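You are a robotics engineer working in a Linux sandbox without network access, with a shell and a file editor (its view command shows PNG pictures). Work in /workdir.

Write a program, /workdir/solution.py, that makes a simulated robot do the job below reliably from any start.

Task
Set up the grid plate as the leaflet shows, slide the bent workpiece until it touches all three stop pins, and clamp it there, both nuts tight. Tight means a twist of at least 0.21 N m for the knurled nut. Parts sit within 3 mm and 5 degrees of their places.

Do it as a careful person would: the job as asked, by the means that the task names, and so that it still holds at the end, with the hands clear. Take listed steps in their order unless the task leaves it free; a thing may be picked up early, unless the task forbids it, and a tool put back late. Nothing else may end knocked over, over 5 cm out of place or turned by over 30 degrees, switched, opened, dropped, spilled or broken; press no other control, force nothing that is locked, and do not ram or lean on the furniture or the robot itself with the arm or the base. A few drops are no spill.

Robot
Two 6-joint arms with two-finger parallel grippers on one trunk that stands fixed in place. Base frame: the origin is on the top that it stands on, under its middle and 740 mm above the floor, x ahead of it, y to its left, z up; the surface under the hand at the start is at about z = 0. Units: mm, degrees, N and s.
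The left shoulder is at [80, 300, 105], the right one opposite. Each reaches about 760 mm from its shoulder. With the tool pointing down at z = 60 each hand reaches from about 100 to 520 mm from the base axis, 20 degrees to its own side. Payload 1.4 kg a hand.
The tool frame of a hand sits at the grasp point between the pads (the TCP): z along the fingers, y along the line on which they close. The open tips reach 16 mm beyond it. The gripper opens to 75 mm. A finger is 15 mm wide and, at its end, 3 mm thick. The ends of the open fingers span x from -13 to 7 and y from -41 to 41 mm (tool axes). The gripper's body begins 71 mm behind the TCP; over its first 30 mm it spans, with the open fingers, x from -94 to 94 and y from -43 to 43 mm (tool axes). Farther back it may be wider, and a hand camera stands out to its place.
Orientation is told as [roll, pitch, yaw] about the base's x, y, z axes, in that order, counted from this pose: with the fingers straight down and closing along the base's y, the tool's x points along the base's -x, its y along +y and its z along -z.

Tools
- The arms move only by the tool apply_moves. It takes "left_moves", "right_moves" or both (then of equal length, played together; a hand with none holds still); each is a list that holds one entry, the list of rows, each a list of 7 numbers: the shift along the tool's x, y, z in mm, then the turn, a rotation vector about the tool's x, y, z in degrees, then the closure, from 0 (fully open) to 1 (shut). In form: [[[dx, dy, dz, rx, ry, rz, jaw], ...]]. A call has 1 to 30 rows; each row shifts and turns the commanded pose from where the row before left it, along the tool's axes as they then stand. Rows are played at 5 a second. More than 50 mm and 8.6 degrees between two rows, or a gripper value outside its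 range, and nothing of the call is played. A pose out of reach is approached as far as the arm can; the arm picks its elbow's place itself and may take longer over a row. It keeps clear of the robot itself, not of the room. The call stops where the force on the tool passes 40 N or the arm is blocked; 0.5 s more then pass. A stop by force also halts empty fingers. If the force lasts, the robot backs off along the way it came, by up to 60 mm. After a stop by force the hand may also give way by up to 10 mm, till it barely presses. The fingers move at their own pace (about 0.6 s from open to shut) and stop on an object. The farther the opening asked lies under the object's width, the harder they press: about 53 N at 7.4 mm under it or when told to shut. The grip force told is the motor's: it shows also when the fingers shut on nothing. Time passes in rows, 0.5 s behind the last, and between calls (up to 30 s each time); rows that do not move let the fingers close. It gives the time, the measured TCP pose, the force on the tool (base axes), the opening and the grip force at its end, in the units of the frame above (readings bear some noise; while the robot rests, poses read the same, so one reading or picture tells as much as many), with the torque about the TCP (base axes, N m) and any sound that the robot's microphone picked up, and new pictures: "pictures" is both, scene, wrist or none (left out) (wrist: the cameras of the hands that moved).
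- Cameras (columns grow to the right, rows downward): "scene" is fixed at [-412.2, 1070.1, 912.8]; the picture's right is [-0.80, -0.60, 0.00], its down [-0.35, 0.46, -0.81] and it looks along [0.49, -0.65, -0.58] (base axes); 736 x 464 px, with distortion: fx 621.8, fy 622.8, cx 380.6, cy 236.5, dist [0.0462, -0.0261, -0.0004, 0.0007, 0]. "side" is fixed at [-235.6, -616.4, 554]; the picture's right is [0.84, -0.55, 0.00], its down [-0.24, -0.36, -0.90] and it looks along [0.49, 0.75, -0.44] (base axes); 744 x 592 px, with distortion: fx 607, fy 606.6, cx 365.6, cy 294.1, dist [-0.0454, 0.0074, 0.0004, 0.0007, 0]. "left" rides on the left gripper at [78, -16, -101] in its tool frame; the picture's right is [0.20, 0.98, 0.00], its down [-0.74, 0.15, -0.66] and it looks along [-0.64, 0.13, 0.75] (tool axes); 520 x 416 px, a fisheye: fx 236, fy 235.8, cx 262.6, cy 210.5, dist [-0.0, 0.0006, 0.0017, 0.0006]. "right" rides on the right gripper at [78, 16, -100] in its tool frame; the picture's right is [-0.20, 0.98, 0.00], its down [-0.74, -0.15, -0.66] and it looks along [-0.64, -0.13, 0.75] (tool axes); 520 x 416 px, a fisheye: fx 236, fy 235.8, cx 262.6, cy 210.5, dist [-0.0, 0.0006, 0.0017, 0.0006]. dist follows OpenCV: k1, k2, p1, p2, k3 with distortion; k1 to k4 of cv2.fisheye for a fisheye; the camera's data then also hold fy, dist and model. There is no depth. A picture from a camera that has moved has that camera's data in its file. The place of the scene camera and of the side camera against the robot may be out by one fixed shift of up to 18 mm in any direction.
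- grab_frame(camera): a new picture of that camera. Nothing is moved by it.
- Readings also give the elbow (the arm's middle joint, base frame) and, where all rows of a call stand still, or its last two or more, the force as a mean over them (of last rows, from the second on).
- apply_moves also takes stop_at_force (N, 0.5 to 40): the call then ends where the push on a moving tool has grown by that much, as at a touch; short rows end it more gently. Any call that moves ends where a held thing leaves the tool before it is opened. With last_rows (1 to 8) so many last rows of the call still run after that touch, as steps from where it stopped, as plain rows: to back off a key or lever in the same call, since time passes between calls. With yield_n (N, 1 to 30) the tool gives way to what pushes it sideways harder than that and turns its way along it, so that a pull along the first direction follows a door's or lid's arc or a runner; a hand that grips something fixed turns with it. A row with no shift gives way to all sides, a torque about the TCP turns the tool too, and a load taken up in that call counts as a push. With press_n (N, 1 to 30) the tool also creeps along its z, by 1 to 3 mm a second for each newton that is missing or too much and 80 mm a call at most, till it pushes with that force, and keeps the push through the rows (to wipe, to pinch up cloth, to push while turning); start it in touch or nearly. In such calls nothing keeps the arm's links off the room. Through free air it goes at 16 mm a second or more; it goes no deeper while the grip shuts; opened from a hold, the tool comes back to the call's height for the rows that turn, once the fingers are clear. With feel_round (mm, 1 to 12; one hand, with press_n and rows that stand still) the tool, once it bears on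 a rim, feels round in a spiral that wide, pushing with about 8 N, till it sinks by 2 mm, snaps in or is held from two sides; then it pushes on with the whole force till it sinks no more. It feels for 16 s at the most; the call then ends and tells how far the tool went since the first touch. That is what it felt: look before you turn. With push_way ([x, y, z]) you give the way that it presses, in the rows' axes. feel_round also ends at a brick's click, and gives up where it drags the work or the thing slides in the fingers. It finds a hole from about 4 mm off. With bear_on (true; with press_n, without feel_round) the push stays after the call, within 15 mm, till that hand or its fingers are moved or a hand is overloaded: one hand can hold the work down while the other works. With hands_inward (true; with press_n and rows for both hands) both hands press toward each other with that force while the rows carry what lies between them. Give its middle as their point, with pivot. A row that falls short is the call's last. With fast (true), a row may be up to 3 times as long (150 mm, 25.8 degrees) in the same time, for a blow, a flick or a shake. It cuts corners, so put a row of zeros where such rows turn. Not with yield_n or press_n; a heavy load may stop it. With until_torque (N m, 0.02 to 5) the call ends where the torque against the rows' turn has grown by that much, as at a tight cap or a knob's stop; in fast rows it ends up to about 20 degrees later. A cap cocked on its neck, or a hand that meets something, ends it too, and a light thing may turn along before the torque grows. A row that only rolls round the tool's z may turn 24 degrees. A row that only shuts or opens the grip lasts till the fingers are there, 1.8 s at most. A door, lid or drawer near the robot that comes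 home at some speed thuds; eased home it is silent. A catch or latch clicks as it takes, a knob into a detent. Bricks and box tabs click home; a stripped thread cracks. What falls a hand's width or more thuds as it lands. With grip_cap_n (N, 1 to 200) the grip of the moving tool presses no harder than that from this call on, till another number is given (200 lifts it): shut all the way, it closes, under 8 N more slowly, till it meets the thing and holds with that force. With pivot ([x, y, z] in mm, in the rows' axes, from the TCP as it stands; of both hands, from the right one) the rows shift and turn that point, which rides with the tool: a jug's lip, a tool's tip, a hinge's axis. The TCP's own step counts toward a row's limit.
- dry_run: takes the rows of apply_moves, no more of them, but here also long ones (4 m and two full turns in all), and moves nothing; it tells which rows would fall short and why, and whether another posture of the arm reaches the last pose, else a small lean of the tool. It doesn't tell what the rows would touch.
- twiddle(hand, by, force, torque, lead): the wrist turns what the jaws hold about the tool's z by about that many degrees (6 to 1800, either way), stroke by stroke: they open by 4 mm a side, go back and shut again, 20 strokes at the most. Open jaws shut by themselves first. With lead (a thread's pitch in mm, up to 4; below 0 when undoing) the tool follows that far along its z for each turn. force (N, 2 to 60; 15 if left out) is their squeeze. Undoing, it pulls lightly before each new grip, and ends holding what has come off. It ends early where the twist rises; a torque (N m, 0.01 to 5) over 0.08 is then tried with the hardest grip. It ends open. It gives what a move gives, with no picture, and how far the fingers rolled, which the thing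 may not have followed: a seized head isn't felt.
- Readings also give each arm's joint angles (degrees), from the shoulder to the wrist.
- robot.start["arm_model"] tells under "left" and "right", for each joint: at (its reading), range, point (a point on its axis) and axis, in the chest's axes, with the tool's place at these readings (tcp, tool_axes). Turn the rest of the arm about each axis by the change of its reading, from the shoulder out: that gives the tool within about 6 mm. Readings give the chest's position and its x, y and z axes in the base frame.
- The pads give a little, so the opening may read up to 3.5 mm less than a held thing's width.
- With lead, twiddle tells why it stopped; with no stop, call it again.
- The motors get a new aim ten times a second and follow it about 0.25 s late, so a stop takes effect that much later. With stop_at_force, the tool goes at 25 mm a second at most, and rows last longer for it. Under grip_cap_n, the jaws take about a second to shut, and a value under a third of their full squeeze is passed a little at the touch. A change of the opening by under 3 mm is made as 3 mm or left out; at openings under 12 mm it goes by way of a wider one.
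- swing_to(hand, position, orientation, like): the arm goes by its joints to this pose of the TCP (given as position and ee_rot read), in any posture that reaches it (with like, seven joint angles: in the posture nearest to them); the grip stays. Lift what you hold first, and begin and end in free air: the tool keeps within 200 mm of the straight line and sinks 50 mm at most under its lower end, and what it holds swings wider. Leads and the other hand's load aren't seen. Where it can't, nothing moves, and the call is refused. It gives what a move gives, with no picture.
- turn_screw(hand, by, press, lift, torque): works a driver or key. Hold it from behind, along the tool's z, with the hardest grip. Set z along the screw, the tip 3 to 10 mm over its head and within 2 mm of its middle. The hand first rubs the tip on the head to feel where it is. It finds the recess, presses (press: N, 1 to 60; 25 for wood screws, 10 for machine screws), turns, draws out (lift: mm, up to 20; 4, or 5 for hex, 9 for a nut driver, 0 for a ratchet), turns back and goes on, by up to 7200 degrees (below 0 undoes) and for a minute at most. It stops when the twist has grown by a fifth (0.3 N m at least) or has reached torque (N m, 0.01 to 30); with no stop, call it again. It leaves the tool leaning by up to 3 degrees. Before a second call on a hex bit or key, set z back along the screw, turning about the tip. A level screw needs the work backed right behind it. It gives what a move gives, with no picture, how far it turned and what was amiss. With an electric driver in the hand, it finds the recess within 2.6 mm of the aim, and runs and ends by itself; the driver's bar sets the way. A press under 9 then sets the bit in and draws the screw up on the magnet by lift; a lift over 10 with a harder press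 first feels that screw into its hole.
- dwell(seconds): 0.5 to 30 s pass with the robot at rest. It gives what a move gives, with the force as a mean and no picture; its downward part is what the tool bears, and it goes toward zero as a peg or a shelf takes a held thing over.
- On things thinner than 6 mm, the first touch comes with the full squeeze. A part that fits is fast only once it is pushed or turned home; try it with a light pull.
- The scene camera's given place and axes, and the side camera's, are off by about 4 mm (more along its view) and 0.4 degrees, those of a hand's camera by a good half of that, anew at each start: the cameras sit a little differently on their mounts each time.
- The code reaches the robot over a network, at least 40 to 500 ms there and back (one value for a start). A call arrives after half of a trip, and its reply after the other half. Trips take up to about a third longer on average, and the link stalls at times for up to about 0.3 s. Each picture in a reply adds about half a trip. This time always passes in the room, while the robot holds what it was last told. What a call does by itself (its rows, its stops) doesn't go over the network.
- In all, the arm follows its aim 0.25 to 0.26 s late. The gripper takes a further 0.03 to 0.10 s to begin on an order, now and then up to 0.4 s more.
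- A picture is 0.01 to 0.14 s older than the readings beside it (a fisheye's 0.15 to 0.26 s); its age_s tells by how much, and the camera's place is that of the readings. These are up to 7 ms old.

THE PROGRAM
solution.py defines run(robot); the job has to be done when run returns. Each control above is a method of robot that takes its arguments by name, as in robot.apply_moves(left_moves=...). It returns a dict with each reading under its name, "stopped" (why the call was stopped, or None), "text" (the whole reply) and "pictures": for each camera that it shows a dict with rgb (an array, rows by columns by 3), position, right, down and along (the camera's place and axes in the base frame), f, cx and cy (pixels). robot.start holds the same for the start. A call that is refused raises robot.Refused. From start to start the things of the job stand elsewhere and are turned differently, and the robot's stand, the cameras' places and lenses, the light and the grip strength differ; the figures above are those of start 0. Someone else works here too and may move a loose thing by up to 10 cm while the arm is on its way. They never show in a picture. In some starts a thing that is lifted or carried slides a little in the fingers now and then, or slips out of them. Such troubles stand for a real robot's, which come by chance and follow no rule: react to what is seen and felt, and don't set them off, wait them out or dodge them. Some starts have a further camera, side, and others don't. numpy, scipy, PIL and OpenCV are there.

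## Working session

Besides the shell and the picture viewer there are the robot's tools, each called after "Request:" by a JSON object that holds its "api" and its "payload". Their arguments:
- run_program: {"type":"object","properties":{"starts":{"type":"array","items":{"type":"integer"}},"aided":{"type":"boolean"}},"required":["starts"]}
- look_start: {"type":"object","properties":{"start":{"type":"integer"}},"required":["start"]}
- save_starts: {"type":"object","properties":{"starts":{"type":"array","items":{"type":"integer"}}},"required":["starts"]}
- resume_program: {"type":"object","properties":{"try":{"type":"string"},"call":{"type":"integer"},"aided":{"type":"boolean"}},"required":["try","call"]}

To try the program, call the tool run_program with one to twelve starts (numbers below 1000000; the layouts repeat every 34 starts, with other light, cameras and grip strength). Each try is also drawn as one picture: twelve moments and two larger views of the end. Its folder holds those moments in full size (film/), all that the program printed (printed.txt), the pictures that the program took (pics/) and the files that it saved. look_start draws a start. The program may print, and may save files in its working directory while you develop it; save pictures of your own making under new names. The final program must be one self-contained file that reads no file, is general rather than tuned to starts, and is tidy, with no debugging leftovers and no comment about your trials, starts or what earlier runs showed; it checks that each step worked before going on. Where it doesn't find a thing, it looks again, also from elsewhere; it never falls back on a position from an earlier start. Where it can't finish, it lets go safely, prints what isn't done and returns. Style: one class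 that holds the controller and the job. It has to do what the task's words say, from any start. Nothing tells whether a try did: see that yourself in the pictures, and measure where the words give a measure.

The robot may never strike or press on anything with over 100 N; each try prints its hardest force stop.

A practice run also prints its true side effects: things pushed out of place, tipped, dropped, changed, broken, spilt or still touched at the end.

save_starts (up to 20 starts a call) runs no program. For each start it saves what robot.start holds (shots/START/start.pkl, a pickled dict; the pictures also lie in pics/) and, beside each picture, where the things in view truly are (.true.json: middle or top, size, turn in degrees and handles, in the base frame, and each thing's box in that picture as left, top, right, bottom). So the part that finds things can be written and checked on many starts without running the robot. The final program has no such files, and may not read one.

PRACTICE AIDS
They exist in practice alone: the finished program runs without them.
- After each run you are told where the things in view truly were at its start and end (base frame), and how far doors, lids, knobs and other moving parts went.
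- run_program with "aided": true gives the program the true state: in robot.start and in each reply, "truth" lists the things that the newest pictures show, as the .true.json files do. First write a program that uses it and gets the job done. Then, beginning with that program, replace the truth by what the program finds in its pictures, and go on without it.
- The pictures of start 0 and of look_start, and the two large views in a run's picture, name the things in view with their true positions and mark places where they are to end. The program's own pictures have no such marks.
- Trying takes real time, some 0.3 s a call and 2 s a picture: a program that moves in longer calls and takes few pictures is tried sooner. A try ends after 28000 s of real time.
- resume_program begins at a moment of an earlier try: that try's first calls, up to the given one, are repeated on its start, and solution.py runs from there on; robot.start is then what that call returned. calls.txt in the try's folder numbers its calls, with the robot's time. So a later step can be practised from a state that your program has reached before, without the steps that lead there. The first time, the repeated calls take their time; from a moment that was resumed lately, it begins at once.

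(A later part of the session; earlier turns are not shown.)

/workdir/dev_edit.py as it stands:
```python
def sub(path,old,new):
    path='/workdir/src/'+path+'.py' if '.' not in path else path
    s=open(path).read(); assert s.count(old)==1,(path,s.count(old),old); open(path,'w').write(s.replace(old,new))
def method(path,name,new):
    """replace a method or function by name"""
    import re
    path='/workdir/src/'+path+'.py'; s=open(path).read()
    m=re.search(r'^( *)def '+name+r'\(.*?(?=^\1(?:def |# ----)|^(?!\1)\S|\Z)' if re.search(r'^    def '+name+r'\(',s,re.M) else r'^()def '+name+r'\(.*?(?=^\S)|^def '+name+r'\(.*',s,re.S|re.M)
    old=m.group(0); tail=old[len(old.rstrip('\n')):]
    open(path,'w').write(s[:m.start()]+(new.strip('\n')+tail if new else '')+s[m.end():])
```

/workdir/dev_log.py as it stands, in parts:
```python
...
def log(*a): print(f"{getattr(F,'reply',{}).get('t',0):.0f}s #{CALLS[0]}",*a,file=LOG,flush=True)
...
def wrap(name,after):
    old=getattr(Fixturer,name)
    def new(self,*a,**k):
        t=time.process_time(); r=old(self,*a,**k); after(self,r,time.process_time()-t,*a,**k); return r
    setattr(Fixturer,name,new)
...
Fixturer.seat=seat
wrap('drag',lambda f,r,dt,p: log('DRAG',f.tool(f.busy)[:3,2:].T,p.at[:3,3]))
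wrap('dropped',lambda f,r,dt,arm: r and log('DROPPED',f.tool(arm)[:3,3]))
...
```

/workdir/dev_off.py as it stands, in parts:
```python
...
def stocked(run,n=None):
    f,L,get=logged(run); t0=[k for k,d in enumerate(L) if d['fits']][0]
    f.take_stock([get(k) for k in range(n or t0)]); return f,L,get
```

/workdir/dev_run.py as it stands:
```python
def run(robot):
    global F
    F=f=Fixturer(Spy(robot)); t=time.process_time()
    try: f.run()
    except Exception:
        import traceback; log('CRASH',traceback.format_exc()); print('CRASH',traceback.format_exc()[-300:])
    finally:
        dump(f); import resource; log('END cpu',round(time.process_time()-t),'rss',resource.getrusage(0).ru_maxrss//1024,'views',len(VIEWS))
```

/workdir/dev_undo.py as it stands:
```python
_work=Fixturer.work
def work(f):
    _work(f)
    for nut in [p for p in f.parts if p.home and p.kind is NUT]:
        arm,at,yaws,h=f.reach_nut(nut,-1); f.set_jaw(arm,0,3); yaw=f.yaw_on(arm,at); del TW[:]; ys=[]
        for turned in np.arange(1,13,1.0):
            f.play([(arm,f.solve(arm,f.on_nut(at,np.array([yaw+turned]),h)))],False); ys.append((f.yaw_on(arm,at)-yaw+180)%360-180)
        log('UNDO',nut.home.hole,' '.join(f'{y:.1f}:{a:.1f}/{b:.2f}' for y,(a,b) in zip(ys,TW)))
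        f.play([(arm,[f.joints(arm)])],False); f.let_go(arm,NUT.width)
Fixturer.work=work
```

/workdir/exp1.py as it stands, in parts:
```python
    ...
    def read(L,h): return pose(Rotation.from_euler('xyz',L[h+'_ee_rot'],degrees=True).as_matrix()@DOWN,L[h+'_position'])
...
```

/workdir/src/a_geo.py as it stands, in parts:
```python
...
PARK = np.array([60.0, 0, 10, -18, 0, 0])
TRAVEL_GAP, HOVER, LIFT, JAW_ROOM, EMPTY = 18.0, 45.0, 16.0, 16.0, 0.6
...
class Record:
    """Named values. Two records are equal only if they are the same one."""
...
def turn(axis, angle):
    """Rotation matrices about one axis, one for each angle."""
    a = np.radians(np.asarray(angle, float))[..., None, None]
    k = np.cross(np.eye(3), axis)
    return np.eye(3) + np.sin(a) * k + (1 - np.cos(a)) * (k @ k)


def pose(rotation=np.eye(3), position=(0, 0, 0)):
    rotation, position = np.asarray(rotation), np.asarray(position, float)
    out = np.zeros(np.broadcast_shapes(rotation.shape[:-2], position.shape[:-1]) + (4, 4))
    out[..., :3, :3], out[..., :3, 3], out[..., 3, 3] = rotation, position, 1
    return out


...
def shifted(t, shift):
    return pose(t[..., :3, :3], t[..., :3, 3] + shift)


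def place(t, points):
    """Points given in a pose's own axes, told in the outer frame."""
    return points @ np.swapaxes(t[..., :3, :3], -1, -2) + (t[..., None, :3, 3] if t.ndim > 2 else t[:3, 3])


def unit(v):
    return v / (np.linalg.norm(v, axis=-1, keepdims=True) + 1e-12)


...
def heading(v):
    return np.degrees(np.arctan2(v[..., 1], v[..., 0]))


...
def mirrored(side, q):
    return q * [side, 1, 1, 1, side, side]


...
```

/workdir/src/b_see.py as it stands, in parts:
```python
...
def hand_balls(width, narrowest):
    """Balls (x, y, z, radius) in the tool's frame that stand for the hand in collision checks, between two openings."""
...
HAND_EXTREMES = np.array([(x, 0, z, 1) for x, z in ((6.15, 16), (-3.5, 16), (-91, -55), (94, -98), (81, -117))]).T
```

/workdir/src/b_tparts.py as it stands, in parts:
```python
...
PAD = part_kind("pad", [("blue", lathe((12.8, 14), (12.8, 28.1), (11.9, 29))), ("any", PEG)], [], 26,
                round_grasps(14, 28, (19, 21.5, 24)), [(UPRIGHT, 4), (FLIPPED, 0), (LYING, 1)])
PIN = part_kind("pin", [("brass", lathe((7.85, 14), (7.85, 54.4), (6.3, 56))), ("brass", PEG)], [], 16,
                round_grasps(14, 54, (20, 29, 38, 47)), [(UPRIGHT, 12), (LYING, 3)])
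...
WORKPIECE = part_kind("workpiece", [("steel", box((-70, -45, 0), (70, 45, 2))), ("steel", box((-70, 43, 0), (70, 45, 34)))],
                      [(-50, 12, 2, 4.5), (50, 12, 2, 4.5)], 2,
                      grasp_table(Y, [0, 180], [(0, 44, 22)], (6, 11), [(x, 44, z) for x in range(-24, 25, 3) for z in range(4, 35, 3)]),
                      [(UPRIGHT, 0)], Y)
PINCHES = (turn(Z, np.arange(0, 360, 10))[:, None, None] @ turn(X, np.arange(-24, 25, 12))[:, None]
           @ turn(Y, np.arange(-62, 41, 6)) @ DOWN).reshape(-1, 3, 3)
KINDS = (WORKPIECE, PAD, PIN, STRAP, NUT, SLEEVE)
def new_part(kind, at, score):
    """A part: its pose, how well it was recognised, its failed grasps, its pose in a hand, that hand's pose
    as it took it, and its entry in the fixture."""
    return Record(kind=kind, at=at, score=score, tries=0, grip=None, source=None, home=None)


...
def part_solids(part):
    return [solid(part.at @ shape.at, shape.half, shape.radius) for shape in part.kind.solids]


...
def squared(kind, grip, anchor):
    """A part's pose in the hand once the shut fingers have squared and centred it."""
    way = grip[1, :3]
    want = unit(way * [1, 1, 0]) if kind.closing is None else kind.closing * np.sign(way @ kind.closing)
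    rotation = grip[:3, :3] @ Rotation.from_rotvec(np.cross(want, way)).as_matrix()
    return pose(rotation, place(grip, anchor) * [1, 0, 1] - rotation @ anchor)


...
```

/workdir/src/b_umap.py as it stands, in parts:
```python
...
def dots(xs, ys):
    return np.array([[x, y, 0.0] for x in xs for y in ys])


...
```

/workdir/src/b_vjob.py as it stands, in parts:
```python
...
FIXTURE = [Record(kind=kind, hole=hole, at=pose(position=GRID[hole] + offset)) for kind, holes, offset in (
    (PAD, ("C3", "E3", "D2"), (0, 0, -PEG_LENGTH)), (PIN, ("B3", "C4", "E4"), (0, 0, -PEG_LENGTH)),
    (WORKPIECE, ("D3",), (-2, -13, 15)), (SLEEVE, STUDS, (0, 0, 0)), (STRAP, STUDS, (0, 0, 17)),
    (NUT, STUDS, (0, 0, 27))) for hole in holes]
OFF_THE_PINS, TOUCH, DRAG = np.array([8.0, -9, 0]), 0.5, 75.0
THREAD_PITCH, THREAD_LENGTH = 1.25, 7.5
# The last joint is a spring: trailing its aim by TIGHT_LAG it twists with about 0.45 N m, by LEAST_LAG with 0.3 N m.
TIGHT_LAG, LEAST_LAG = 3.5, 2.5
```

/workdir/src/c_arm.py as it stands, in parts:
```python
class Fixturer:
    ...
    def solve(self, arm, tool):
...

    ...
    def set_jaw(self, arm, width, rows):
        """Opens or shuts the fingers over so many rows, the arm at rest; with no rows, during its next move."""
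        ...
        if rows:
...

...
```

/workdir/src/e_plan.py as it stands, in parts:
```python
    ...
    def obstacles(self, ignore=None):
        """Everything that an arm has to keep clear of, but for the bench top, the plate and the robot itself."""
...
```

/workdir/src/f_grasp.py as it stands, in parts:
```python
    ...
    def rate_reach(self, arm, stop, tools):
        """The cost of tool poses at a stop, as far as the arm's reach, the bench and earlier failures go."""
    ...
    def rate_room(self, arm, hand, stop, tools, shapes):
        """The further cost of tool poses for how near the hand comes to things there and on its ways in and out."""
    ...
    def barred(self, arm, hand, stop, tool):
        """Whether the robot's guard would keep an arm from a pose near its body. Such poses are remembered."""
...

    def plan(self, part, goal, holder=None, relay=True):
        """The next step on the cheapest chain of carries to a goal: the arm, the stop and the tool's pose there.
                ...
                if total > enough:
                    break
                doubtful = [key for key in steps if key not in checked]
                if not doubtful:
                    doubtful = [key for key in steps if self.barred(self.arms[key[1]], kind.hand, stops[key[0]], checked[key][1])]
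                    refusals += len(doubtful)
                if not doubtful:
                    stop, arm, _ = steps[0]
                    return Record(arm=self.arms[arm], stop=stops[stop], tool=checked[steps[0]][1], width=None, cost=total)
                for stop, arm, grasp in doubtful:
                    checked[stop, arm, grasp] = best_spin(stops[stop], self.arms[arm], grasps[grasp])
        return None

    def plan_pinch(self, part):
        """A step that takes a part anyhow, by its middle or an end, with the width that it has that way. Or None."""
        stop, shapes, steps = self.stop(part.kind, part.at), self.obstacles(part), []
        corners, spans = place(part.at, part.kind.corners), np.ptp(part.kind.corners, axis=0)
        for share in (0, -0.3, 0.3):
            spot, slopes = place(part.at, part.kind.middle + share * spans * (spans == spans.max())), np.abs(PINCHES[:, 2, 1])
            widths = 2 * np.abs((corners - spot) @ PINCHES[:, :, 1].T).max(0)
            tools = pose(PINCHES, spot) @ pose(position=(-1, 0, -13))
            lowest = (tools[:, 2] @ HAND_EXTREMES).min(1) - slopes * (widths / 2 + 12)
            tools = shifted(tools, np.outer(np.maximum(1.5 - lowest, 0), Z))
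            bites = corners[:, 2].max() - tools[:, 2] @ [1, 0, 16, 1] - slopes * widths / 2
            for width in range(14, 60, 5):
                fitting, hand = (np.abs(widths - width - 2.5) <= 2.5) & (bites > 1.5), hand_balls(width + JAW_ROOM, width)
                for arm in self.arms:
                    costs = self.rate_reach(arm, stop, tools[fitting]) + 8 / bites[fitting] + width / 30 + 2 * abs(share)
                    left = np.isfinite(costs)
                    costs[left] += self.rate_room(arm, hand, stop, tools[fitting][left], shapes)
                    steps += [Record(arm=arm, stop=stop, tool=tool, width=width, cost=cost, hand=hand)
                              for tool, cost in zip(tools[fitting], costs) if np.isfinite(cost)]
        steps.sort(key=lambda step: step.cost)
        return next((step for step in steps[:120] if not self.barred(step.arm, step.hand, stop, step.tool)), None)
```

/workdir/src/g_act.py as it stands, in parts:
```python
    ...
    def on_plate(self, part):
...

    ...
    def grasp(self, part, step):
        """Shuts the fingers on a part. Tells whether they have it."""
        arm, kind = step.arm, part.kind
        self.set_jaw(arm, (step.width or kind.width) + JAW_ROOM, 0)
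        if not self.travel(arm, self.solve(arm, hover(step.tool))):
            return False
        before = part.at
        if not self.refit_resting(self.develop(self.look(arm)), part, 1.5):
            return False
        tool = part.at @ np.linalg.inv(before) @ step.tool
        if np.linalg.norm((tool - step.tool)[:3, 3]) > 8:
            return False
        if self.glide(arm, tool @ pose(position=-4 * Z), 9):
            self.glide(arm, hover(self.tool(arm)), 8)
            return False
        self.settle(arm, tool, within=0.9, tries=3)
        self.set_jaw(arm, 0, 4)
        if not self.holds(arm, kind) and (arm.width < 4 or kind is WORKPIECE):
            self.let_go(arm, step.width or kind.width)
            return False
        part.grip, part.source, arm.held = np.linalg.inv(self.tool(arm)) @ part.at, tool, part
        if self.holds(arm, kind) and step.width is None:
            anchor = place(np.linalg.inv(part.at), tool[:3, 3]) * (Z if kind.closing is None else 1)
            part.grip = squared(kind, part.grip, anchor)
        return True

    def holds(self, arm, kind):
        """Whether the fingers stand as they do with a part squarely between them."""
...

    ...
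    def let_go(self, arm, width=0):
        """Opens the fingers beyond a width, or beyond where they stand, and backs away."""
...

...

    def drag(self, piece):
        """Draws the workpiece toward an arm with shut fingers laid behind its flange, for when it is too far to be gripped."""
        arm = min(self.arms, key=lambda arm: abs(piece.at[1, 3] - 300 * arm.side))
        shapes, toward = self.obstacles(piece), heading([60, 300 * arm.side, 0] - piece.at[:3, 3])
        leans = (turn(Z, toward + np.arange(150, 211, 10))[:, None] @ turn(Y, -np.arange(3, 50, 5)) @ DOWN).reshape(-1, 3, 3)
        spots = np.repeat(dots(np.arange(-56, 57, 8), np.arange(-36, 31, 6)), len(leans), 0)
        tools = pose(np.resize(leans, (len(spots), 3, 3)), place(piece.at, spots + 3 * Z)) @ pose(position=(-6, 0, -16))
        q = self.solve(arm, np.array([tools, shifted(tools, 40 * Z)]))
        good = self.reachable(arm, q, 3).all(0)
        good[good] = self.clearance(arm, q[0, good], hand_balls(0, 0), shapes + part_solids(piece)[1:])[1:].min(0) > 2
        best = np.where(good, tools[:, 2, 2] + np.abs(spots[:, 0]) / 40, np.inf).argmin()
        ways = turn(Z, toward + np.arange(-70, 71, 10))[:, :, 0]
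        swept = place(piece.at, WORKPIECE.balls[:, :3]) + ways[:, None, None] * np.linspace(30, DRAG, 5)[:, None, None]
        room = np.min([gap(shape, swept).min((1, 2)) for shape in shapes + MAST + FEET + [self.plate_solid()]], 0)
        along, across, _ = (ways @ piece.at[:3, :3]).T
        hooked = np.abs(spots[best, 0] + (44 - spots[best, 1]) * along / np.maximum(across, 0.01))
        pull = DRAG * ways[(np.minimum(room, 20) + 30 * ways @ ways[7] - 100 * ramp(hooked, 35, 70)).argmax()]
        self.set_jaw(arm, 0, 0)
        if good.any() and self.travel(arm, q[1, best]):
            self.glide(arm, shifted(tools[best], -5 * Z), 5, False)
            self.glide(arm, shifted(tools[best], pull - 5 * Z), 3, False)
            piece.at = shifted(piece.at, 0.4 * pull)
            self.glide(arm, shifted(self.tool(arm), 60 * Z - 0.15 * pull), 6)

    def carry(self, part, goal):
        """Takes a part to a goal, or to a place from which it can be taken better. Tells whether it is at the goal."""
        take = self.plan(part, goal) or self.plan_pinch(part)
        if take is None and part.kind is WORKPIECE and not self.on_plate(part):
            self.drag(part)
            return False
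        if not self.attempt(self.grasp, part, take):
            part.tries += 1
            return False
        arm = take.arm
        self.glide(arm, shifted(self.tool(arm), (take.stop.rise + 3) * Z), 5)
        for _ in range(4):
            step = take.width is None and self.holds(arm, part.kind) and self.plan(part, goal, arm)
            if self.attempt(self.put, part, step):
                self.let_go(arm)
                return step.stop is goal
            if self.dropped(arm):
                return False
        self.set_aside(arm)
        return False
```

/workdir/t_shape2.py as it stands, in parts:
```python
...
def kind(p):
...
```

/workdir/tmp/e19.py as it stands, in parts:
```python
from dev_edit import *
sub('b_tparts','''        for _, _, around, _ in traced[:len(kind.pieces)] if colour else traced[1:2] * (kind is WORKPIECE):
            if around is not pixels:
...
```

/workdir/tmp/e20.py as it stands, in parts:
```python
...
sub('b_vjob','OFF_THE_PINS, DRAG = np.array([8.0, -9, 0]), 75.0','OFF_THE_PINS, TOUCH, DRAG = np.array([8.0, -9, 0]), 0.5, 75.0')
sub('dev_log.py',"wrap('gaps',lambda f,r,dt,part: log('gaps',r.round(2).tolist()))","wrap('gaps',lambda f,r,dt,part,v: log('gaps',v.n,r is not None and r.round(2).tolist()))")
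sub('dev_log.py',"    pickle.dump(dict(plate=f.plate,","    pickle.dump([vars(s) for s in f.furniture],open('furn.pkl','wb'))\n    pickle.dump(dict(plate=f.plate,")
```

```bash
cd /workdir && cat dev_edit.py && cat > tmp/e26.py <<'E'
from dev_edit import *
import re
s=open('src/g_act.py').read()
a=s.index('    def drag(self, piece):'); b=s.index('    def carry(self, part, goal):')
open('src/g_act.py','w').write(s[:a]+s[b:])
sub('g_act','''        take = self.plan(part, goal) or self.plan_pinch(part)
        if take is None and part.kind is WORKPIECE and not self.on_plate(part):
            self.drag(part)
            return False
''','''        take = self.plan(part, goal) or (self.plan_far(part) if part.kind is WORKPIECE else self.plan_pinch(part))
''')
sub('g_act','step = take.width is None and self.holds','step = take.squares and self.holds')
sub('g_act','self.set_jaw(arm, (step.width or kind.width) + JAW_ROOM, 0)','self.set_jaw(arm, step.width + JAW_ROOM, 0)')
sub('g_act','self.let_go(arm, step.width or kind.width)','self.let_go(arm, step.width)')
sub('g_act','if self.holds(arm, kind) and step.width is None:','if self.holds(arm, kind) and step.squares:')
sub('f_grasp','tool=checked[steps[0]][1], width=None, cost=total)','tool=checked[steps[0]][1], width=kind.width,\n                                  squares=True, cost=total)')
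s=open('src/f_grasp.py').read()
a=s.index('    def plan_pinch(self, part):')
s=s[:a]+'''    def rated_steps(self, stop, tools, costs, width, hand, shapes, squares):
        """The steps, for either arm, that take a part at a stop from those tool poses that are in reach and have room."""
        steps = []
        for arm in self.arms:
            rated = costs + self.rate_reach(arm, stop, tools)
            left = np.isfinite(rated)
            rated[left] += self.rate_room(arm, hand, stop, tools[left], shapes)
            steps += [Record(arm=arm, stop=stop, tool=tool, width=width, squares=squares, cost=cost, hand=hand)
                      for tool, cost in zip(tools, rated) if np.isfinite(cost)]
        return steps

    def cheapest(self, steps):
        steps = sorted(steps, key=lambda step: step.cost)[:120]
        return next((step for step in steps if not self.barred(step.arm, step.hand, step.stop, step.tool)), None)

    def plan_pinch(self, part):
        """A step that takes a part anyhow, by its middle or an end, with the width that it has that way. Or None."""
        stop, shapes, steps = self.stop(part.kind, part.at), self.obstacles(part), []
        corners, spans = place(part.at, part.kind.corners), np.ptp(part.kind.corners, axis=0)
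        for share in (0, -0.3, 0.3):
            spot, slopes = place(part.at, part.kind.middle + share * spans * (spans == spans.max())), np.abs(PINCHES[:, 2, 1])
            widths = 2 * np.abs((corners - spot) @ PINCHES[:, :, 1].T).max(0)
            tools = pose(PINCHES, spot) @ pose(position=(-1, 0, -13))
            lowest = (tools[:, 2] @ HAND_EXTREMES).min(1) - slopes * (widths / 2 + 12)
            tools = shifted(tools, np.outer(np.maximum(1.5 - lowest, 0), Z))
            bites = corners[:, 2].max() - tools[:, 2] @ [1, 0, 16, 1] - slopes * widths / 2
            for width in range(14, 60, 5):
                fitting = (np.abs(widths - width - 2.5) <= 2.5) & (bites > 1.5)
                costs = 8 / bites[fitting] + width / 30 + 2 * abs(share)
                steps += self.rated_steps(stop, tools[fitting], costs, width, hand_balls(width + JAW_ROOM, width), shapes, False)
        return self.cheapest(steps)

    def plan_far(self, piece):
        """A step that takes the workpiece askew by an end of its flange, for when its middle is out of reach. Or None."""
        stop, shapes, steps = self.stop(WORKPIECE, piece.at), self.obstacles(piece) + part_solids(piece)[1:], []
        hand = hand_balls(20 + JAW_ROOM, 20 + JAW_ROOM)
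        for along, skew, _ in dots((-60, -48, -30, 30, 48, 60), range(-60, 61, 15)):
            tools = piece.at @ pose(turn(Z, skew), (along, 44, 0)) @ pose(position=-44 * Y) @ WORKPIECE.grasps
            costs = WORKPIECE.grasp_costs + (abs(along) + abs(skew)) / 30
            steps += self.rated_steps(stop, tools, costs, 20, hand, shapes, True)
        return self.cheapest(steps)
'''
open('src/f_grasp.py','w').write(s)
sub('b_vjob','OFF_THE_PINS, TOUCH, DRAG = np.array([8.0, -9, 0]), 0.5, 75.0','OFF_THE_PINS, TOUCH = np.array([8.0, -9, 0]), 0.5')
sub('b_vjob','''about 0.45 N m, by LEAST_LAG with 0.3 N m.
TIGHT_LAG, LEAST_LAG = 3.5, 2.5''','''about 0.6 N m, by LEAST_LAG with 0.4 N m.
TIGHT_LAG, LEAST_LAG = 4.6, 3.2''')
s=open('dev_log.py').read()
s=s.replace("wrap('drag',lambda f,r,dt,p: log('DRAG',f.tool(f.busy)[:3,2:].T,p.at[:3,3]))","""wrap('plan_far',lambda f,r,dt,p: log('FAR',r and f"{r.arm.name} cost {r.cost:.1f} at {place(np.linalg.inv(p.at),r.tool[:3,3])} toolz {r.tool[:3,2]} y {r.tool[:3,1]@p.at[:3,:3]} q {f.solve(r.arm,r.tool).round()}",f'{dt:.1f}cpu'))""")
open('dev_log.py','w').write(s)
E
PYTHONPATH=. python tmp/e26.py && cat > tmp/t_drag2.py <<'E'
exec(open('/workdir/dev_off.py').read())
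f,L,get=stocked('037_start70')
piece=[p for p in f.parts if p.kind is WORKPIECE][0]
f.parts=[p for p in f.parts if p.score>.45 and p.kind not in (PAD,PIN)]+[piece]
for e in FIXTURE[:6]:
    p=new_part(e.kind,f.plate@e.at,1); p.home=e; f.parts.append(p)
f.permitted=lambda arm,q: np.ones(len(q),bool)
for a in f.arms: a.q=mirrored(a.side,PARK)
goal=f.stop(WORKPIECE,f.plate@shifted(FIXTURE[6].at,OFF_THE_PINS),name='D3')
for at in [(736,-181,62),(760,-181,62),(790,-181,62),(820,-200,62),(736,-100,62),(736,-260,62),(736,-181,90),(650,-181,-90),(736,-181,-120),(736,-181,130)]:
    piece.at=pose(turn(Z,at[2]),(at[0],at[1],.5)); t=time.time()
    r=f.plan_far(piece); p=piece
    print(at,r and f"{r.arm.name} cost {r.cost:.1f} at {place(np.linalg.inv(p.at),r.tool[:3,3])} toolz {r.tool[:3,2]} y {r.tool[:3,1]@p.at[:3,:3]} q {f.solve(r.arm,r.tool).round()}",round(time.time()-t,1))
    if r:
        arm=r.arm; piece.grip=squared(WORKPIECE,np.linalg.inv(r.tool)@piece.at,place(np.linalg.inv(piece.at),r.tool[:3,3])); arm.held=piece
        s=f.plan(piece,goal,arm); print('    ',(r.tool@piece.grip)[:3,2],heading((r.tool@piece.grip)[:3,0]),s and (s.stop.name,s.stop.at[:3,3],s.cost,f.solve(arm,s.tool)))
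        piece.grip=arm.held=None
E
python tmp/t_drag2.py; python lint.py | grep -v "unused local"
```

```text
def sub(path,old,new):
    path='/workdir/src/'+path+'.py' if '.' not in path else path
    s=open(path).read(); assert s.count(old)==1,(path,s.count(old),old); open(path,'w').write(s.replace(old,new))
def method(path,name,new):
    """replace a method or function by name"""
    import re
    path='/workdir/src/'+path+'.py'; s=open(path).read()
    m=re.search(r'^( *)def '+name+r'\(.*?(?=^\1(?:def |# ----)|^(?!\1)\S|\Z)' if re.search(r'^    def '+name+r'\(',s,re.M) else r'^()def '+name+r'\(.*?(?=^\S)|^def '+name+r'\(.*',s,re.S|re.M)
    old=m.group(0); tail=old[len(old.rstrip('\n')):]
    open(path,'w').write(s[:m.start()]+(new.strip('\n')+tail if new else '')+s[m.end():])
(736, -181, 62) right cost 5.6 at [-64.61  45.24  24.3 ] toolz [ 0.48  0.52 -0.71] y [0.26 0.97 0.  ] q [  2.  61. -46. -49.  30.  35.] 0.2
     [-0. -0.  1.] 47.17076105801946 (None, array([ 380., -500.,    0.]), np.float64(6.646038645726407), array([-22.45, -11.99,  58.98, -90.68,  -5.85,  -5.09]))
(760, -181, 62) right cost 6.1 at [-67.96  46.13  27.69] toolz [ 0.54  0.58 -0.61] y [0.26 0.97 0.  ] q [  0.  62. -45. -58.  35.  33.] 0.2
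     [0. 0. 1.] 47.17076105801946 (None, array([ 380., -500.,    0.]), np.float64(7.118129724484647), array([ -21.41,  -16.71,   66.54, -100.96,   -7.28,   -4.94]))
(790, -181, 62) right cost 6.8 at [-67.13  48.12  27.69] toolz [ 0.67  0.42 -0.61] y [0.5  0.87 0.  ] q [  3.  65. -48. -64.  23.  19.] 0.1
     [0. 0. 1.] 33.35211024345885 (None, array([ 380., -500.,    0.]), np.float64(7.14506935499307), array([ -20.31,  -16.26,   66.22, -100.9 ,   -9.06,   -6.36]))
(820, -200, 62) None 0.1
(736, -100, 62) right cost 5.7 at [-67.96  46.13  27.69] toolz [ 0.54  0.58 -0.61] y [0.26 0.97 0.  ] q [  9.  55. -30. -69.  29.  25.] 0.2
     [0. 0. 1.] 47.17076105801946 (None, array([ 380., -500.,    0.]), np.float64(7.118129724484647), array([ -21.41,  -16.71,   66.54, -100.96,   -7.28,   -4.94]))
(736, -260, 62) right cost 6.2 at [-55.96  46.13  27.69] toolz [ 0.54  0.58 -0.61] y [0.26 0.97 0.  ] q [ -7.  58. -38. -56.  40.  40.] 0.2
     [0. 0. 1.] 47.17076105801946 (None, array([ 380., -500.,    0.]), np.float64(7.1125459613620885), array([ -21.88,  -13.33,   64.38, -102.21,   -6.91,   -4.64]))
(736, -181, 90) right cost 8.9 at [-65.83  49.83  27.69] toolz [ 0.56  0.56 -0.61] y [0.71 0.71 0.  ] q [ -2.  61. -42. -59.  35.  33.] 0.2
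     [0. 0. 1.] 49.48576577293023 (None, array([ 380., -500.,    0.]), np.float64(7.20486258886453), array([ -18.41,  -15.39,   65.52, -100.49,  -13.  ,   -9.57]))
(650, -181, -90) right cost 8.9 at [65.83 38.17 27.69] toolz [ 0.56  0.56 -0.61] y [-0.71 -0.71  0.  ] q [ -2.  62. -44. -58.  35.  33.] 0.2
     [0. 0. 1.] -130.51423422706978 (None, array([ 380., -480.,    0.]), np.float64(7.020007212971695), array([ -38.27,  -19.21,   67.92, -100.22,    2.49,    2.96]))
(736, -181, -120) right cost 12.7 at [64.12 36.87 27.69] toolz [ 0.79  0.   -0.61] y [-0.87 -0.5   0.  ] q [  4.  66. -50. -68.  -4.  -3.] 0.1
     [-0. -0.  1.] -169.6196005879613 (None, array([ 380., -480.,    0.]), np.float64(7.04629607996846), array([ -34.77,  -18.65,   67.64, -100.46,   -4.93,   -2.81]))
(736, -181, 130) right cost 6.2 at [67.96 46.13 27.69] toolz [ 0.65 -0.46 -0.61] y [ 0.26 -0.97  0.  ] q [ 21.  62. -45. -51. -41. -43.] 0.2
     [-0. -0.  1.] 144.82923894198055 (None, array([ 380., -480.,    0.]), np.float64(7.131757934903153), array([-43.06, -19.05,  67.56, -99.32,   9.9 ,   8.86]))
2123 lines; longest 147
```

```bash
cd /workdir && cat > tmp/e27.py <<'E'
from dev_edit import *
method('b_tparts','squared','''
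def squared(kind, grip):
    """A part's pose in the hand once the shut fingers have squared and centred it."""
    way, anchor = grip[1, :3], place(np.linalg.inv(grip), 6 * Z)
    if kind.closing is None:
        want, anchor = unit(way * [1, 1, 0]), anchor * Z
    else:
        want, anchor = kind.closing * np.sign(way @ kind.closing), anchor + (kind.anchor - anchor) * kind.closing
    rotation = grip[:3, :3] @ Rotation.from_rotvec(np.cross(want, way)).as_matrix()
    return pose(rotation, place(grip, anchor) * [1, 0, 1] - rotation @ anchor)
''')
sub('g_act','''            anchor = place(np.linalg.inv(part.at), tool[:3, 3]) * (Z if kind.closing is None else 1)
            part.grip = squared(kind, part.grip, anchor)
''','''            part.grip = squared(kind, part.grip)
''')
E
PYTHONPATH=. python tmp/e27.py && sed -i 's/squared(WORKPIECE,np.linalg.inv(r.tool)@piece.at,place(np.linalg.inv(piece.at),r.tool\[:3,3\]))/squared(WORKPIECE,np.linalg.inv(r.tool)@piece.at); print(place(np.linalg.inv(piece.grip),np.zeros(3)))/' tmp/t_drag2.py && python tmp/t_drag2.py | head -9; python - <<'E'
exec(open('/workdir/dev_off.py').read())
for k in KINDS: print(k.name,k.anchor)
E
python build.py dev_log.py dev_undo.py dev_run.py; cat st.sh
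```

```text
(736, -181, 62) right cost 5.6 at [-64.61  45.24  24.3 ] toolz [ 0.48  0.52 -0.71] y [0.26 0.97 0.  ] q [  2.  61. -46. -49.  30.  35.] 0.2
[-64.79  44.01  24.3 ]
     [-0. -0.  1.] 47.17076105801946 (None, array([ 380., -500.,    0.]), np.float64(6.6426455917179235), array([-22.75, -12.08,  59.05, -90.68,  -5.64,  -4.87]))
(760, -181, 62) right cost 6.1 at [-67.96  46.13  27.69] toolz [ 0.54  0.58 -0.61] y [0.26 0.97 0.  ] q [  0.  62. -45. -58.  35.  33.] 0.4
[-68.35  44.01  27.69]
     [0. 0. 1.] 47.17076105801946 (None, array([ 380., -500.,    0.]), np.float64(7.111409300786222), array([ -21.98,  -16.92,   66.68, -100.93,   -6.83,   -4.58]))
(790, -181, 62) right cost 6.8 at [-67.13  48.12  27.69] toolz [ 0.67  0.42 -0.61] y [0.5  0.87 0.  ] q [  3.  65. -48. -64.  23.  19.] 0.4
[-68.64  44.13  27.69]
     [0. 0. 1.] 33.35211024345885 (None, array([ 380., -500.,    0.]), np.float64(7.132926696759427), array([ -21.34,  -16.89,   66.62, -100.77,   -8.26,   -5.71]))
workpiece [-0. 44. 22.]
pad [ 0.   0.  21.5]
pin [ 0.   0.  33.5]
strap [-0.  3.  5.]
nut [ 0.  0. 11.]
sleeve [0.  0.  8.5]
2212 lines
#!/bin/bash
# st.sh RUNPREFIX : short event list of each start
for d in runs/$1_start*; do echo "--- $d"; grep -E "FAIL|DROP|PINCH|ASIDE|DRAG|gaps|END|CRASH|Error|out of reach|force on the tool|thud|crack|=== inst" $d/log.txt | sed 's/  */ /g; s/\[ /[/g; s/ toolz.*//; s/apply_moves | //' | cut -c1-110 | awk '{if($3=="==="){printf "[%s %s %s] ",$1,$5,$6} else {print ""; printf "%s",$0" "}}' | head -${N:-30}; echo; done
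```

```bash
cd /workdir && sed -i 's/|DRAG|/|FAR|UNDO|/' st.sh
```

```text
(no output)
```

Request:
{"api": "run_program", "payload": {"starts": [104,138,79,177,37,46]}}

```text
start 104: the program ran to its end; ended at 1265 s after 613 calls; force stops 0; side effects: none; picture: runs/038_start104/film.png
truly, at the start (base frame, mm): rest pad middle [91.0, 30.0, 15.0], turned 2.0 degrees; rest pad middle [279.0, 14.0, 15.0], turned -154.0 degrees; rest pad middle [267.0, 255.0, 15.0], turned -79.0 degrees; stop pin middle [205.0, -184.0, 28.0], turned -173.0 degrees; stop pin middle [474.0, -18.0, 28.0], turned 93.0 degrees; stop pin middle [157.0, -109.0, 28.0], turned 118.0 degrees; bent steel workpiece middle [736.0, -181.0, 17.0], turned 62.0 degrees; spacer sleeve middle [259.0, -308.0, 9.0], turned -112.0 degrees; clamp strap middle [670.0, -333.0, 5.0], turned -66.0 degrees; spacer sleeve middle [422.0, -559.0, 9.0], turned -65.0 degrees; clamp strap middle [553.0, -431.0, 5.0], turned -30.0 degrees; knurled nut middle [302.0, -343.0, 9.0], turned -72.0 degrees; knurled nut middle [672.0, -470.0, 9.0], turned 40.0 degrees; rubber mallet middle [325.0, 424.0, 29.0], turned -37.0 degrees; leaflet middle [597.0, 107.0, 133.0], turned -39.0 degrees
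truly, at the end (base frame, mm): rest pad middle [347.0, -177.0, 23.0], turned -12.0 degrees; rest pad middle [347.0, -120.0, 23.0], turned -78.0 degrees; rest pad middle [403.0, -177.0, 23.0], turned -124.0 degrees; stop pin middle [375.0, -92.0, 36.0], turned -127.0 degrees; stop pin middle [318.0, -92.0, 36.0], turned 49.0 degrees; stop pin middle [432.0, -148.0, 36.0], turned 73.0 degrees; bent steel workpiece middle [364.0, -155.0, 54.0], turned -45.0 degrees; spacer sleeve middle [290.0, -176.0, 31.0], turned -60.0 degrees; clamp strap middle [301.0, -165.0, 44.0], turned -45.0 degrees; spacer sleeve middle [347.0, -234.0, 31.0], turned -6.0 degrees; clamp strap middle [358.0, -222.0, 44.0], turned -45.0 degrees; knurled nut middle [290.0, -177.0, 58.0], turned -42.0 degrees; knurled nut middle [346.0, -233.0, 58.0], turned -26.0 degrees; rubber mallet middle [325.0, 424.0, 29.0], turned -37.0 degrees
The workpiece is clamped against its three pins and both nuts are tight.

start 138: the program ran to its end; ended at 1267 s after 571 calls; force stops 0; side effects: none; picture: runs/038_start138/film.png
truly, at the start (base frame, mm): rest pad middle [91.0, 30.0, 15.0], turned 2.0 degrees; rest pad middle [279.0, 14.0, 15.0], turned -154.0 degrees; rest pad middle [267.0, 255.0, 15.0], turned -79.0 degrees; stop pin middle [205.0, -184.0, 28.0], turned -173.0 degrees; stop pin middle [474.0, -18.0, 28.0], turned 93.0 degrees; stop pin middle [157.0, -109.0, 28.0], turned 118.0 degrees; bent steel workpiece middle [736.0, -181.0, 17.0], turned 62.0 degrees; spacer sleeve middle [259.0, -308.0, 9.0], turned -112.0 degrees; clamp strap middle [670.0, -333.0, 5.0], turned -66.0 degrees; spacer sleeve middle [422.0, -559.0, 9.0], turned -65.0 degrees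; clamp strap middle [553.0, -431.0, 5.0], turned -30.0 degrees; knurled nut middle [302.0, -343.0, 9.0], turned -72.0 degrees; knurled nut middle [672.0, -470.0, 9.0], turned 40.0 degrees; rubber mallet middle [325.0, 424.0, 29.0], turned -37.0 degrees; leaflet middle [597.0, 107.0, 133.0], turned -39.0 degrees
truly, at the end (base frame, mm): rest pad middle [346.0, -177.0, 23.0], turned -27.0 degrees; rest pad middle [346.0, -120.0, 23.0], turned -78.0 degrees; rest pad middle [403.0, -177.0, 23.0], turned -138.0 degrees; stop pin middle [375.0, -91.0, 36.0], turned 171.0 degrees; stop pin middle [318.0, -91.0, 36.0], turned 50.0 degrees; stop pin middle [432.0, -148.0, 36.0], turned 74.0 degrees; bent steel workpiece middle [364.0, -155.0, 54.0], turned -45.0 degrees; spacer sleeve middle [290.0, -177.0, 31.0], turned -52.0 degrees; clamp strap middle [357.0, -222.0, 44.0], turned -45.0 degrees; spacer sleeve middle [346.0, -234.0, 31.0], turned -19.0 degrees; clamp strap middle [302.0, -166.0, 44.0], turned -46.0 degrees; knurled nut middle [290.0, -177.0, 58.0], turned -28.0 degrees; knurled nut middle [346.0, -233.0, 58.0], turned 73.0 degrees; rubber mallet middle [325.0, 424.0, 29.0], turned -37.0 degrees
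The workpiece is clamped against its three pins and both nuts are tight.

start 79: the program ran to its end; ended at 1164 s after 549 calls; force stops 0; side effects: none; picture: runs/038_start79/film.png
truly, at the start (base frame, mm): rest pad middle [41.0, 69.0, 15.0], turned -120.0 degrees; rest pad middle [508.0, -69.0, 15.0], turned -67.0 degrees; rest pad middle [378.0, 40.0, 15.0], turned 33.0 degrees; stop pin middle [158.0, 221.0, 28.0], turned 112.0 degrees; stop pin middle [346.0, 73.0, 28.0], turned 171.0 degrees; stop pin middle [183.0, -118.0, 28.0], turned 138.0 degrees; bent steel workpiece middle [349.0, -401.0, 17.0], turned -69.0 degrees; spacer sleeve middle [604.0, -226.0, 9.0], turned -160.0 degrees; clamp strap middle [664.0, -272.0, 5.0], turned 17.0 degrees; spacer sleeve middle [735.0, -387.0, 9.0], turned 124.0 degrees; clamp strap middle [621.0, -344.0, 5.0], turned 105.0 degrees; knurled nut middle [596.0, -472.0, 9.0], turned 61.0 degrees; knurled nut middle [251.0, -280.0, 9.0], turned -162.0 degrees; rubber mallet middle [325.0, 424.0, 29.0], turned -37.0 degrees; leaflet middle [593.0, 81.0, 133.0], turned -55.0 degrees
truly, at the end (base frame, mm): rest pad middle [403.0, -177.0, 23.0], turned -150.0 degrees; rest pad middle [347.0, -120.0, 23.0], turned -66.0 degrees; rest pad middle [346.0, -177.0, 23.0], turned 145.0 degrees; stop pin middle [375.0, -91.0, 36.0], turned 109.0 degrees; stop pin middle [432.0, -148.0, 36.0], turned 140.0 degrees; stop pin middle [318.0, -92.0, 36.0], turned -176.0 degrees; bent steel workpiece middle [364.0, -156.0, 54.0], turned -45.0 degrees; spacer sleeve middle [291.0, -177.0, 31.0], turned -114.0 degrees; clamp strap middle [664.0, -272.0, 5.0], turned 17.0 degrees; spacer sleeve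 middle [735.0, -387.0, 9.0], turned 124.0 degrees; clamp strap middle [621.0, -344.0, 5.0], turned 105.0 degrees; knurled nut middle [596.0, -472.0, 9.0], turned 61.0 degrees; knurled nut middle [251.0, -280.0, 9.0], turned -162.0 degrees; rubber mallet middle [325.0, 424.0, 29.0], turned -37.0 degrees
Not done: no loose sleeve was found. Not in place: sleeve at E1, strap at C1, strap at E1, nut at C1, nut at E1. The workpiece is not clamped.

start 177: the program ran to its end; ended at 1633 s after 759 calls; force stops 0; side effects: none; picture: runs/038_start177/film.png
truly, at the start (base frame, mm): rest pad middle [413.0, 243.0, 15.0], turned 163.0 degrees; rest pad middle [58.0, -68.0, 15.0], turned 149.0 degrees; rest pad middle [348.0, 420.0, 15.0], turned 0.0 degrees; stop pin middle [161.0, 112.0, 28.0], turned -40.0 degrees; stop pin middle [431.0, -71.0, 28.0], turned 74.0 degrees; stop pin middle [429.0, 86.0, 28.0], turned 124.0 degrees; bent steel workpiece middle [264.0, -356.0, 17.0], turned 135.0 degrees; spacer sleeve middle [134.0, 58.0, 9.0], turned 165.0 degrees; clamp strap middle [456.0, -389.0, 5.0], turned -12.0 degrees; spacer sleeve middle [145.0, -492.0, 9.0], turned 159.0 degrees; clamp strap middle [-20.0, -212.0, 5.0], turned 59.0 degrees; knurled nut middle [118.0, -149.0, 9.0], turned -124.0 degrees; knurled nut middle [57.0, -458.0, 9.0], turned 180.0 degrees; leaflet middle [590.0, -119.0, 133.0], turned -91.0 degrees; rubber mallet middle [630.0, 370.0, 29.0], turned -82.0 degrees; parts bin middle [590.0, -570.0, 63.0], turned -87.0 degrees
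truly, at the end (base frame, mm): rest pad middle [220.0, -70.0, 23.0], turned -66.0 degrees; rest pad middle [260.0, -110.0, 23.0], turned 180.0 degrees; rest pad middle [260.0, -30.0, 23.0], turned -91.0 degrees; stop pin middle [301.0, -30.0, 36.0], turned -11.0 degrees; stop pin middle [260.0, 10.0, 36.0], turned 103.0 degrees; stop pin middle [301.0, -110.0, 36.0], turned -51.0 degrees; bent steel workpiece middle [248.0, -68.0, 54.0], turned -90.0 degrees; spacer sleeve middle [179.0, -110.0, 31.0], turned -129.0 degrees; clamp strap middle [196.0, -110.0, 44.0], turned -91.0 degrees; spacer sleeve middle [180.0, -30.0, 31.0], turned 104.0 degrees; clamp strap middle [197.0, -29.0, 44.0], turned -91.0 degrees; knurled nut middle [180.0, -30.0, 58.0], turned 135.0 degrees; knurled nut middle [180.0, -110.0, 58.0], turned -173.0 degrees; parts bin middle [590.0, -570.0, 63.0], turned -87.0 degrees
The workpiece is clamped against its three pins and both nuts are tight.

start 37: the program ran to its end; ended at 1493 s after 797 calls; force stops 0; side effects: none; picture: runs/038_start37/film.png
truly, at the start (base frame, mm): rest pad middle [331.0, 783.0, 15.0], turned -77.0 degrees; rest pad middle [343.0, 724.0, 15.0], turned -130.0 degrees; rest pad middle [90.0, 495.0, 15.0], turned -56.0 degrees; stop pin middle [474.0, 453.0, 28.0], turned 156.0 degrees; stop pin middle [279.0, 691.0, 8.0], turned -174.0 degrees; stop pin middle [442.0, 298.0, 28.0], turned 150.0 degrees; bent steel workpiece middle [338.0, -193.0, 17.0], turned -14.0 degrees; spacer sleeve middle [161.0, 122.0, 9.0], turned 58.0 degrees; clamp strap middle [146.0, 220.0, 5.0], turned -147.0 degrees; spacer sleeve middle [124.0, -171.0, 9.0], turned 87.0 degrees; clamp strap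 middle [307.0, -49.0, 5.0], turned 65.0 degrees; knurled nut middle [156.0, 322.0, 9.0], turned 102.0 degrees; knurled nut middle [51.0, 76.0, 9.0], turned 122.0 degrees; leaflet middle [624.0, 199.0, 133.0], turned -102.0 degrees; parts bin middle [640.0, -220.0, 63.0], turned -87.0 degrees
truly, at the end (base frame, mm): rest pad middle [270.0, 280.0, 23.0], turned 69.0 degrees; rest pad middle [310.0, 240.0, 23.0], turned 121.0 degrees; rest pad middle [310.0, 320.0, 23.0], turned -131.0 degrees; stop pin middle [310.0, 360.0, 36.0], turned -158.0 degrees; stop pin middle [351.0, 240.0, 36.0], turned 113.0 degrees; stop pin middle [351.0, 320.0, 36.0], turned 148.0 degrees; bent steel workpiece middle [298.0, 283.0, 54.0], turned -90.0 degrees; spacer sleeve middle [230.0, 320.0, 31.0], turned 118.0 degrees; clamp strap middle [247.0, 320.0, 44.0], turned -89.0 degrees; spacer sleeve middle [229.0, 240.0, 31.0], turned 72.0 degrees; clamp strap middle [246.0, 239.0, 44.0], turned -89.0 degrees; knurled nut middle [230.0, 240.0, 58.0], turned 43.0 degrees; knurled nut middle [230.0, 320.0, 58.0], turned 93.0 degrees
The workpiece is clamped against its three pins and both nuts are tight.

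start 46: the program ran to its end; ended at 1330 s after 600 calls; force stops 0; side effects: none; picture: runs/038_start46/film.png
truly, at the start (base frame, mm): rest pad middle [270.0, 220.0, 23.0], turned 45.0 degrees; rest pad middle [166.0, 338.0, 15.0], turned 168.0 degrees; rest pad middle [283.0, 624.0, 15.0], turned -137.0 degrees; stop pin middle [113.0, 456.0, 28.0], turned -12.0 degrees; stop pin middle [440.0, 595.0, 28.0], turned 59.0 degrees; stop pin middle [134.0, 205.0, 8.0], turned 66.0 degrees; bent steel workpiece middle [449.0, -74.0, 17.0], turned -95.0 degrees; spacer sleeve middle [340.0, -151.0, 9.0], turned -159.0 degrees; clamp strap middle [100.0, 39.0, 5.0], turned 9.0 degrees; spacer sleeve middle [472.0, 237.0, 9.0], turned -117.0 degrees; clamp strap middle [182.0, -274.0, 5.0], turned -152.0 degrees; knurled nut middle [196.0, -49.0, 9.0], turned -168.0 degrees; knurled nut middle [102.0, -76.0, 9.0], turned -44.0 degrees; parts bin middle [640.0, -320.0, 63.0], turned -87.0 degrees; leaflet middle [637.0, 141.0, 133.0], turned -90.0 degrees; rubber mallet middle [680.0, 620.0, 29.0], turned -82.0 degrees
truly, at the end (base frame, mm): rest pad middle [310.0, 220.0, 23.0], turned 46.0 degrees; rest pad middle [270.0, 180.0, 23.0], turned 20.0 degrees; rest pad middle [310.0, 140.0, 23.0], turned 148.0 degrees; stop pin middle [350.0, 140.0, 36.0], turned -57.0 degrees; stop pin middle [310.0, 261.0, 36.0], turned -32.0 degrees; stop pin middle [351.0, 220.0, 36.0], turned 170.0 degrees; bent steel workpiece middle [298.0, 183.0, 54.0], turned -90.0 degrees; spacer sleeve middle [230.0, 219.0, 31.0], turned -69.0 degrees; clamp strap middle [246.0, 140.0, 44.0], turned -90.0 degrees; spacer sleeve middle [230.0, 140.0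, 31.0], turned -134.0 degrees; clamp strap middle [246.0, 219.0, 44.0], turned -90.0 degrees; knurled nut middle [230.0, 220.0, 58.0], turned -125.0 degrees; knurled nut middle [230.0, 140.0, 58.0], turned 27.0 degrees
The workpiece is clamped against its three pins and both nuts are tight.
```

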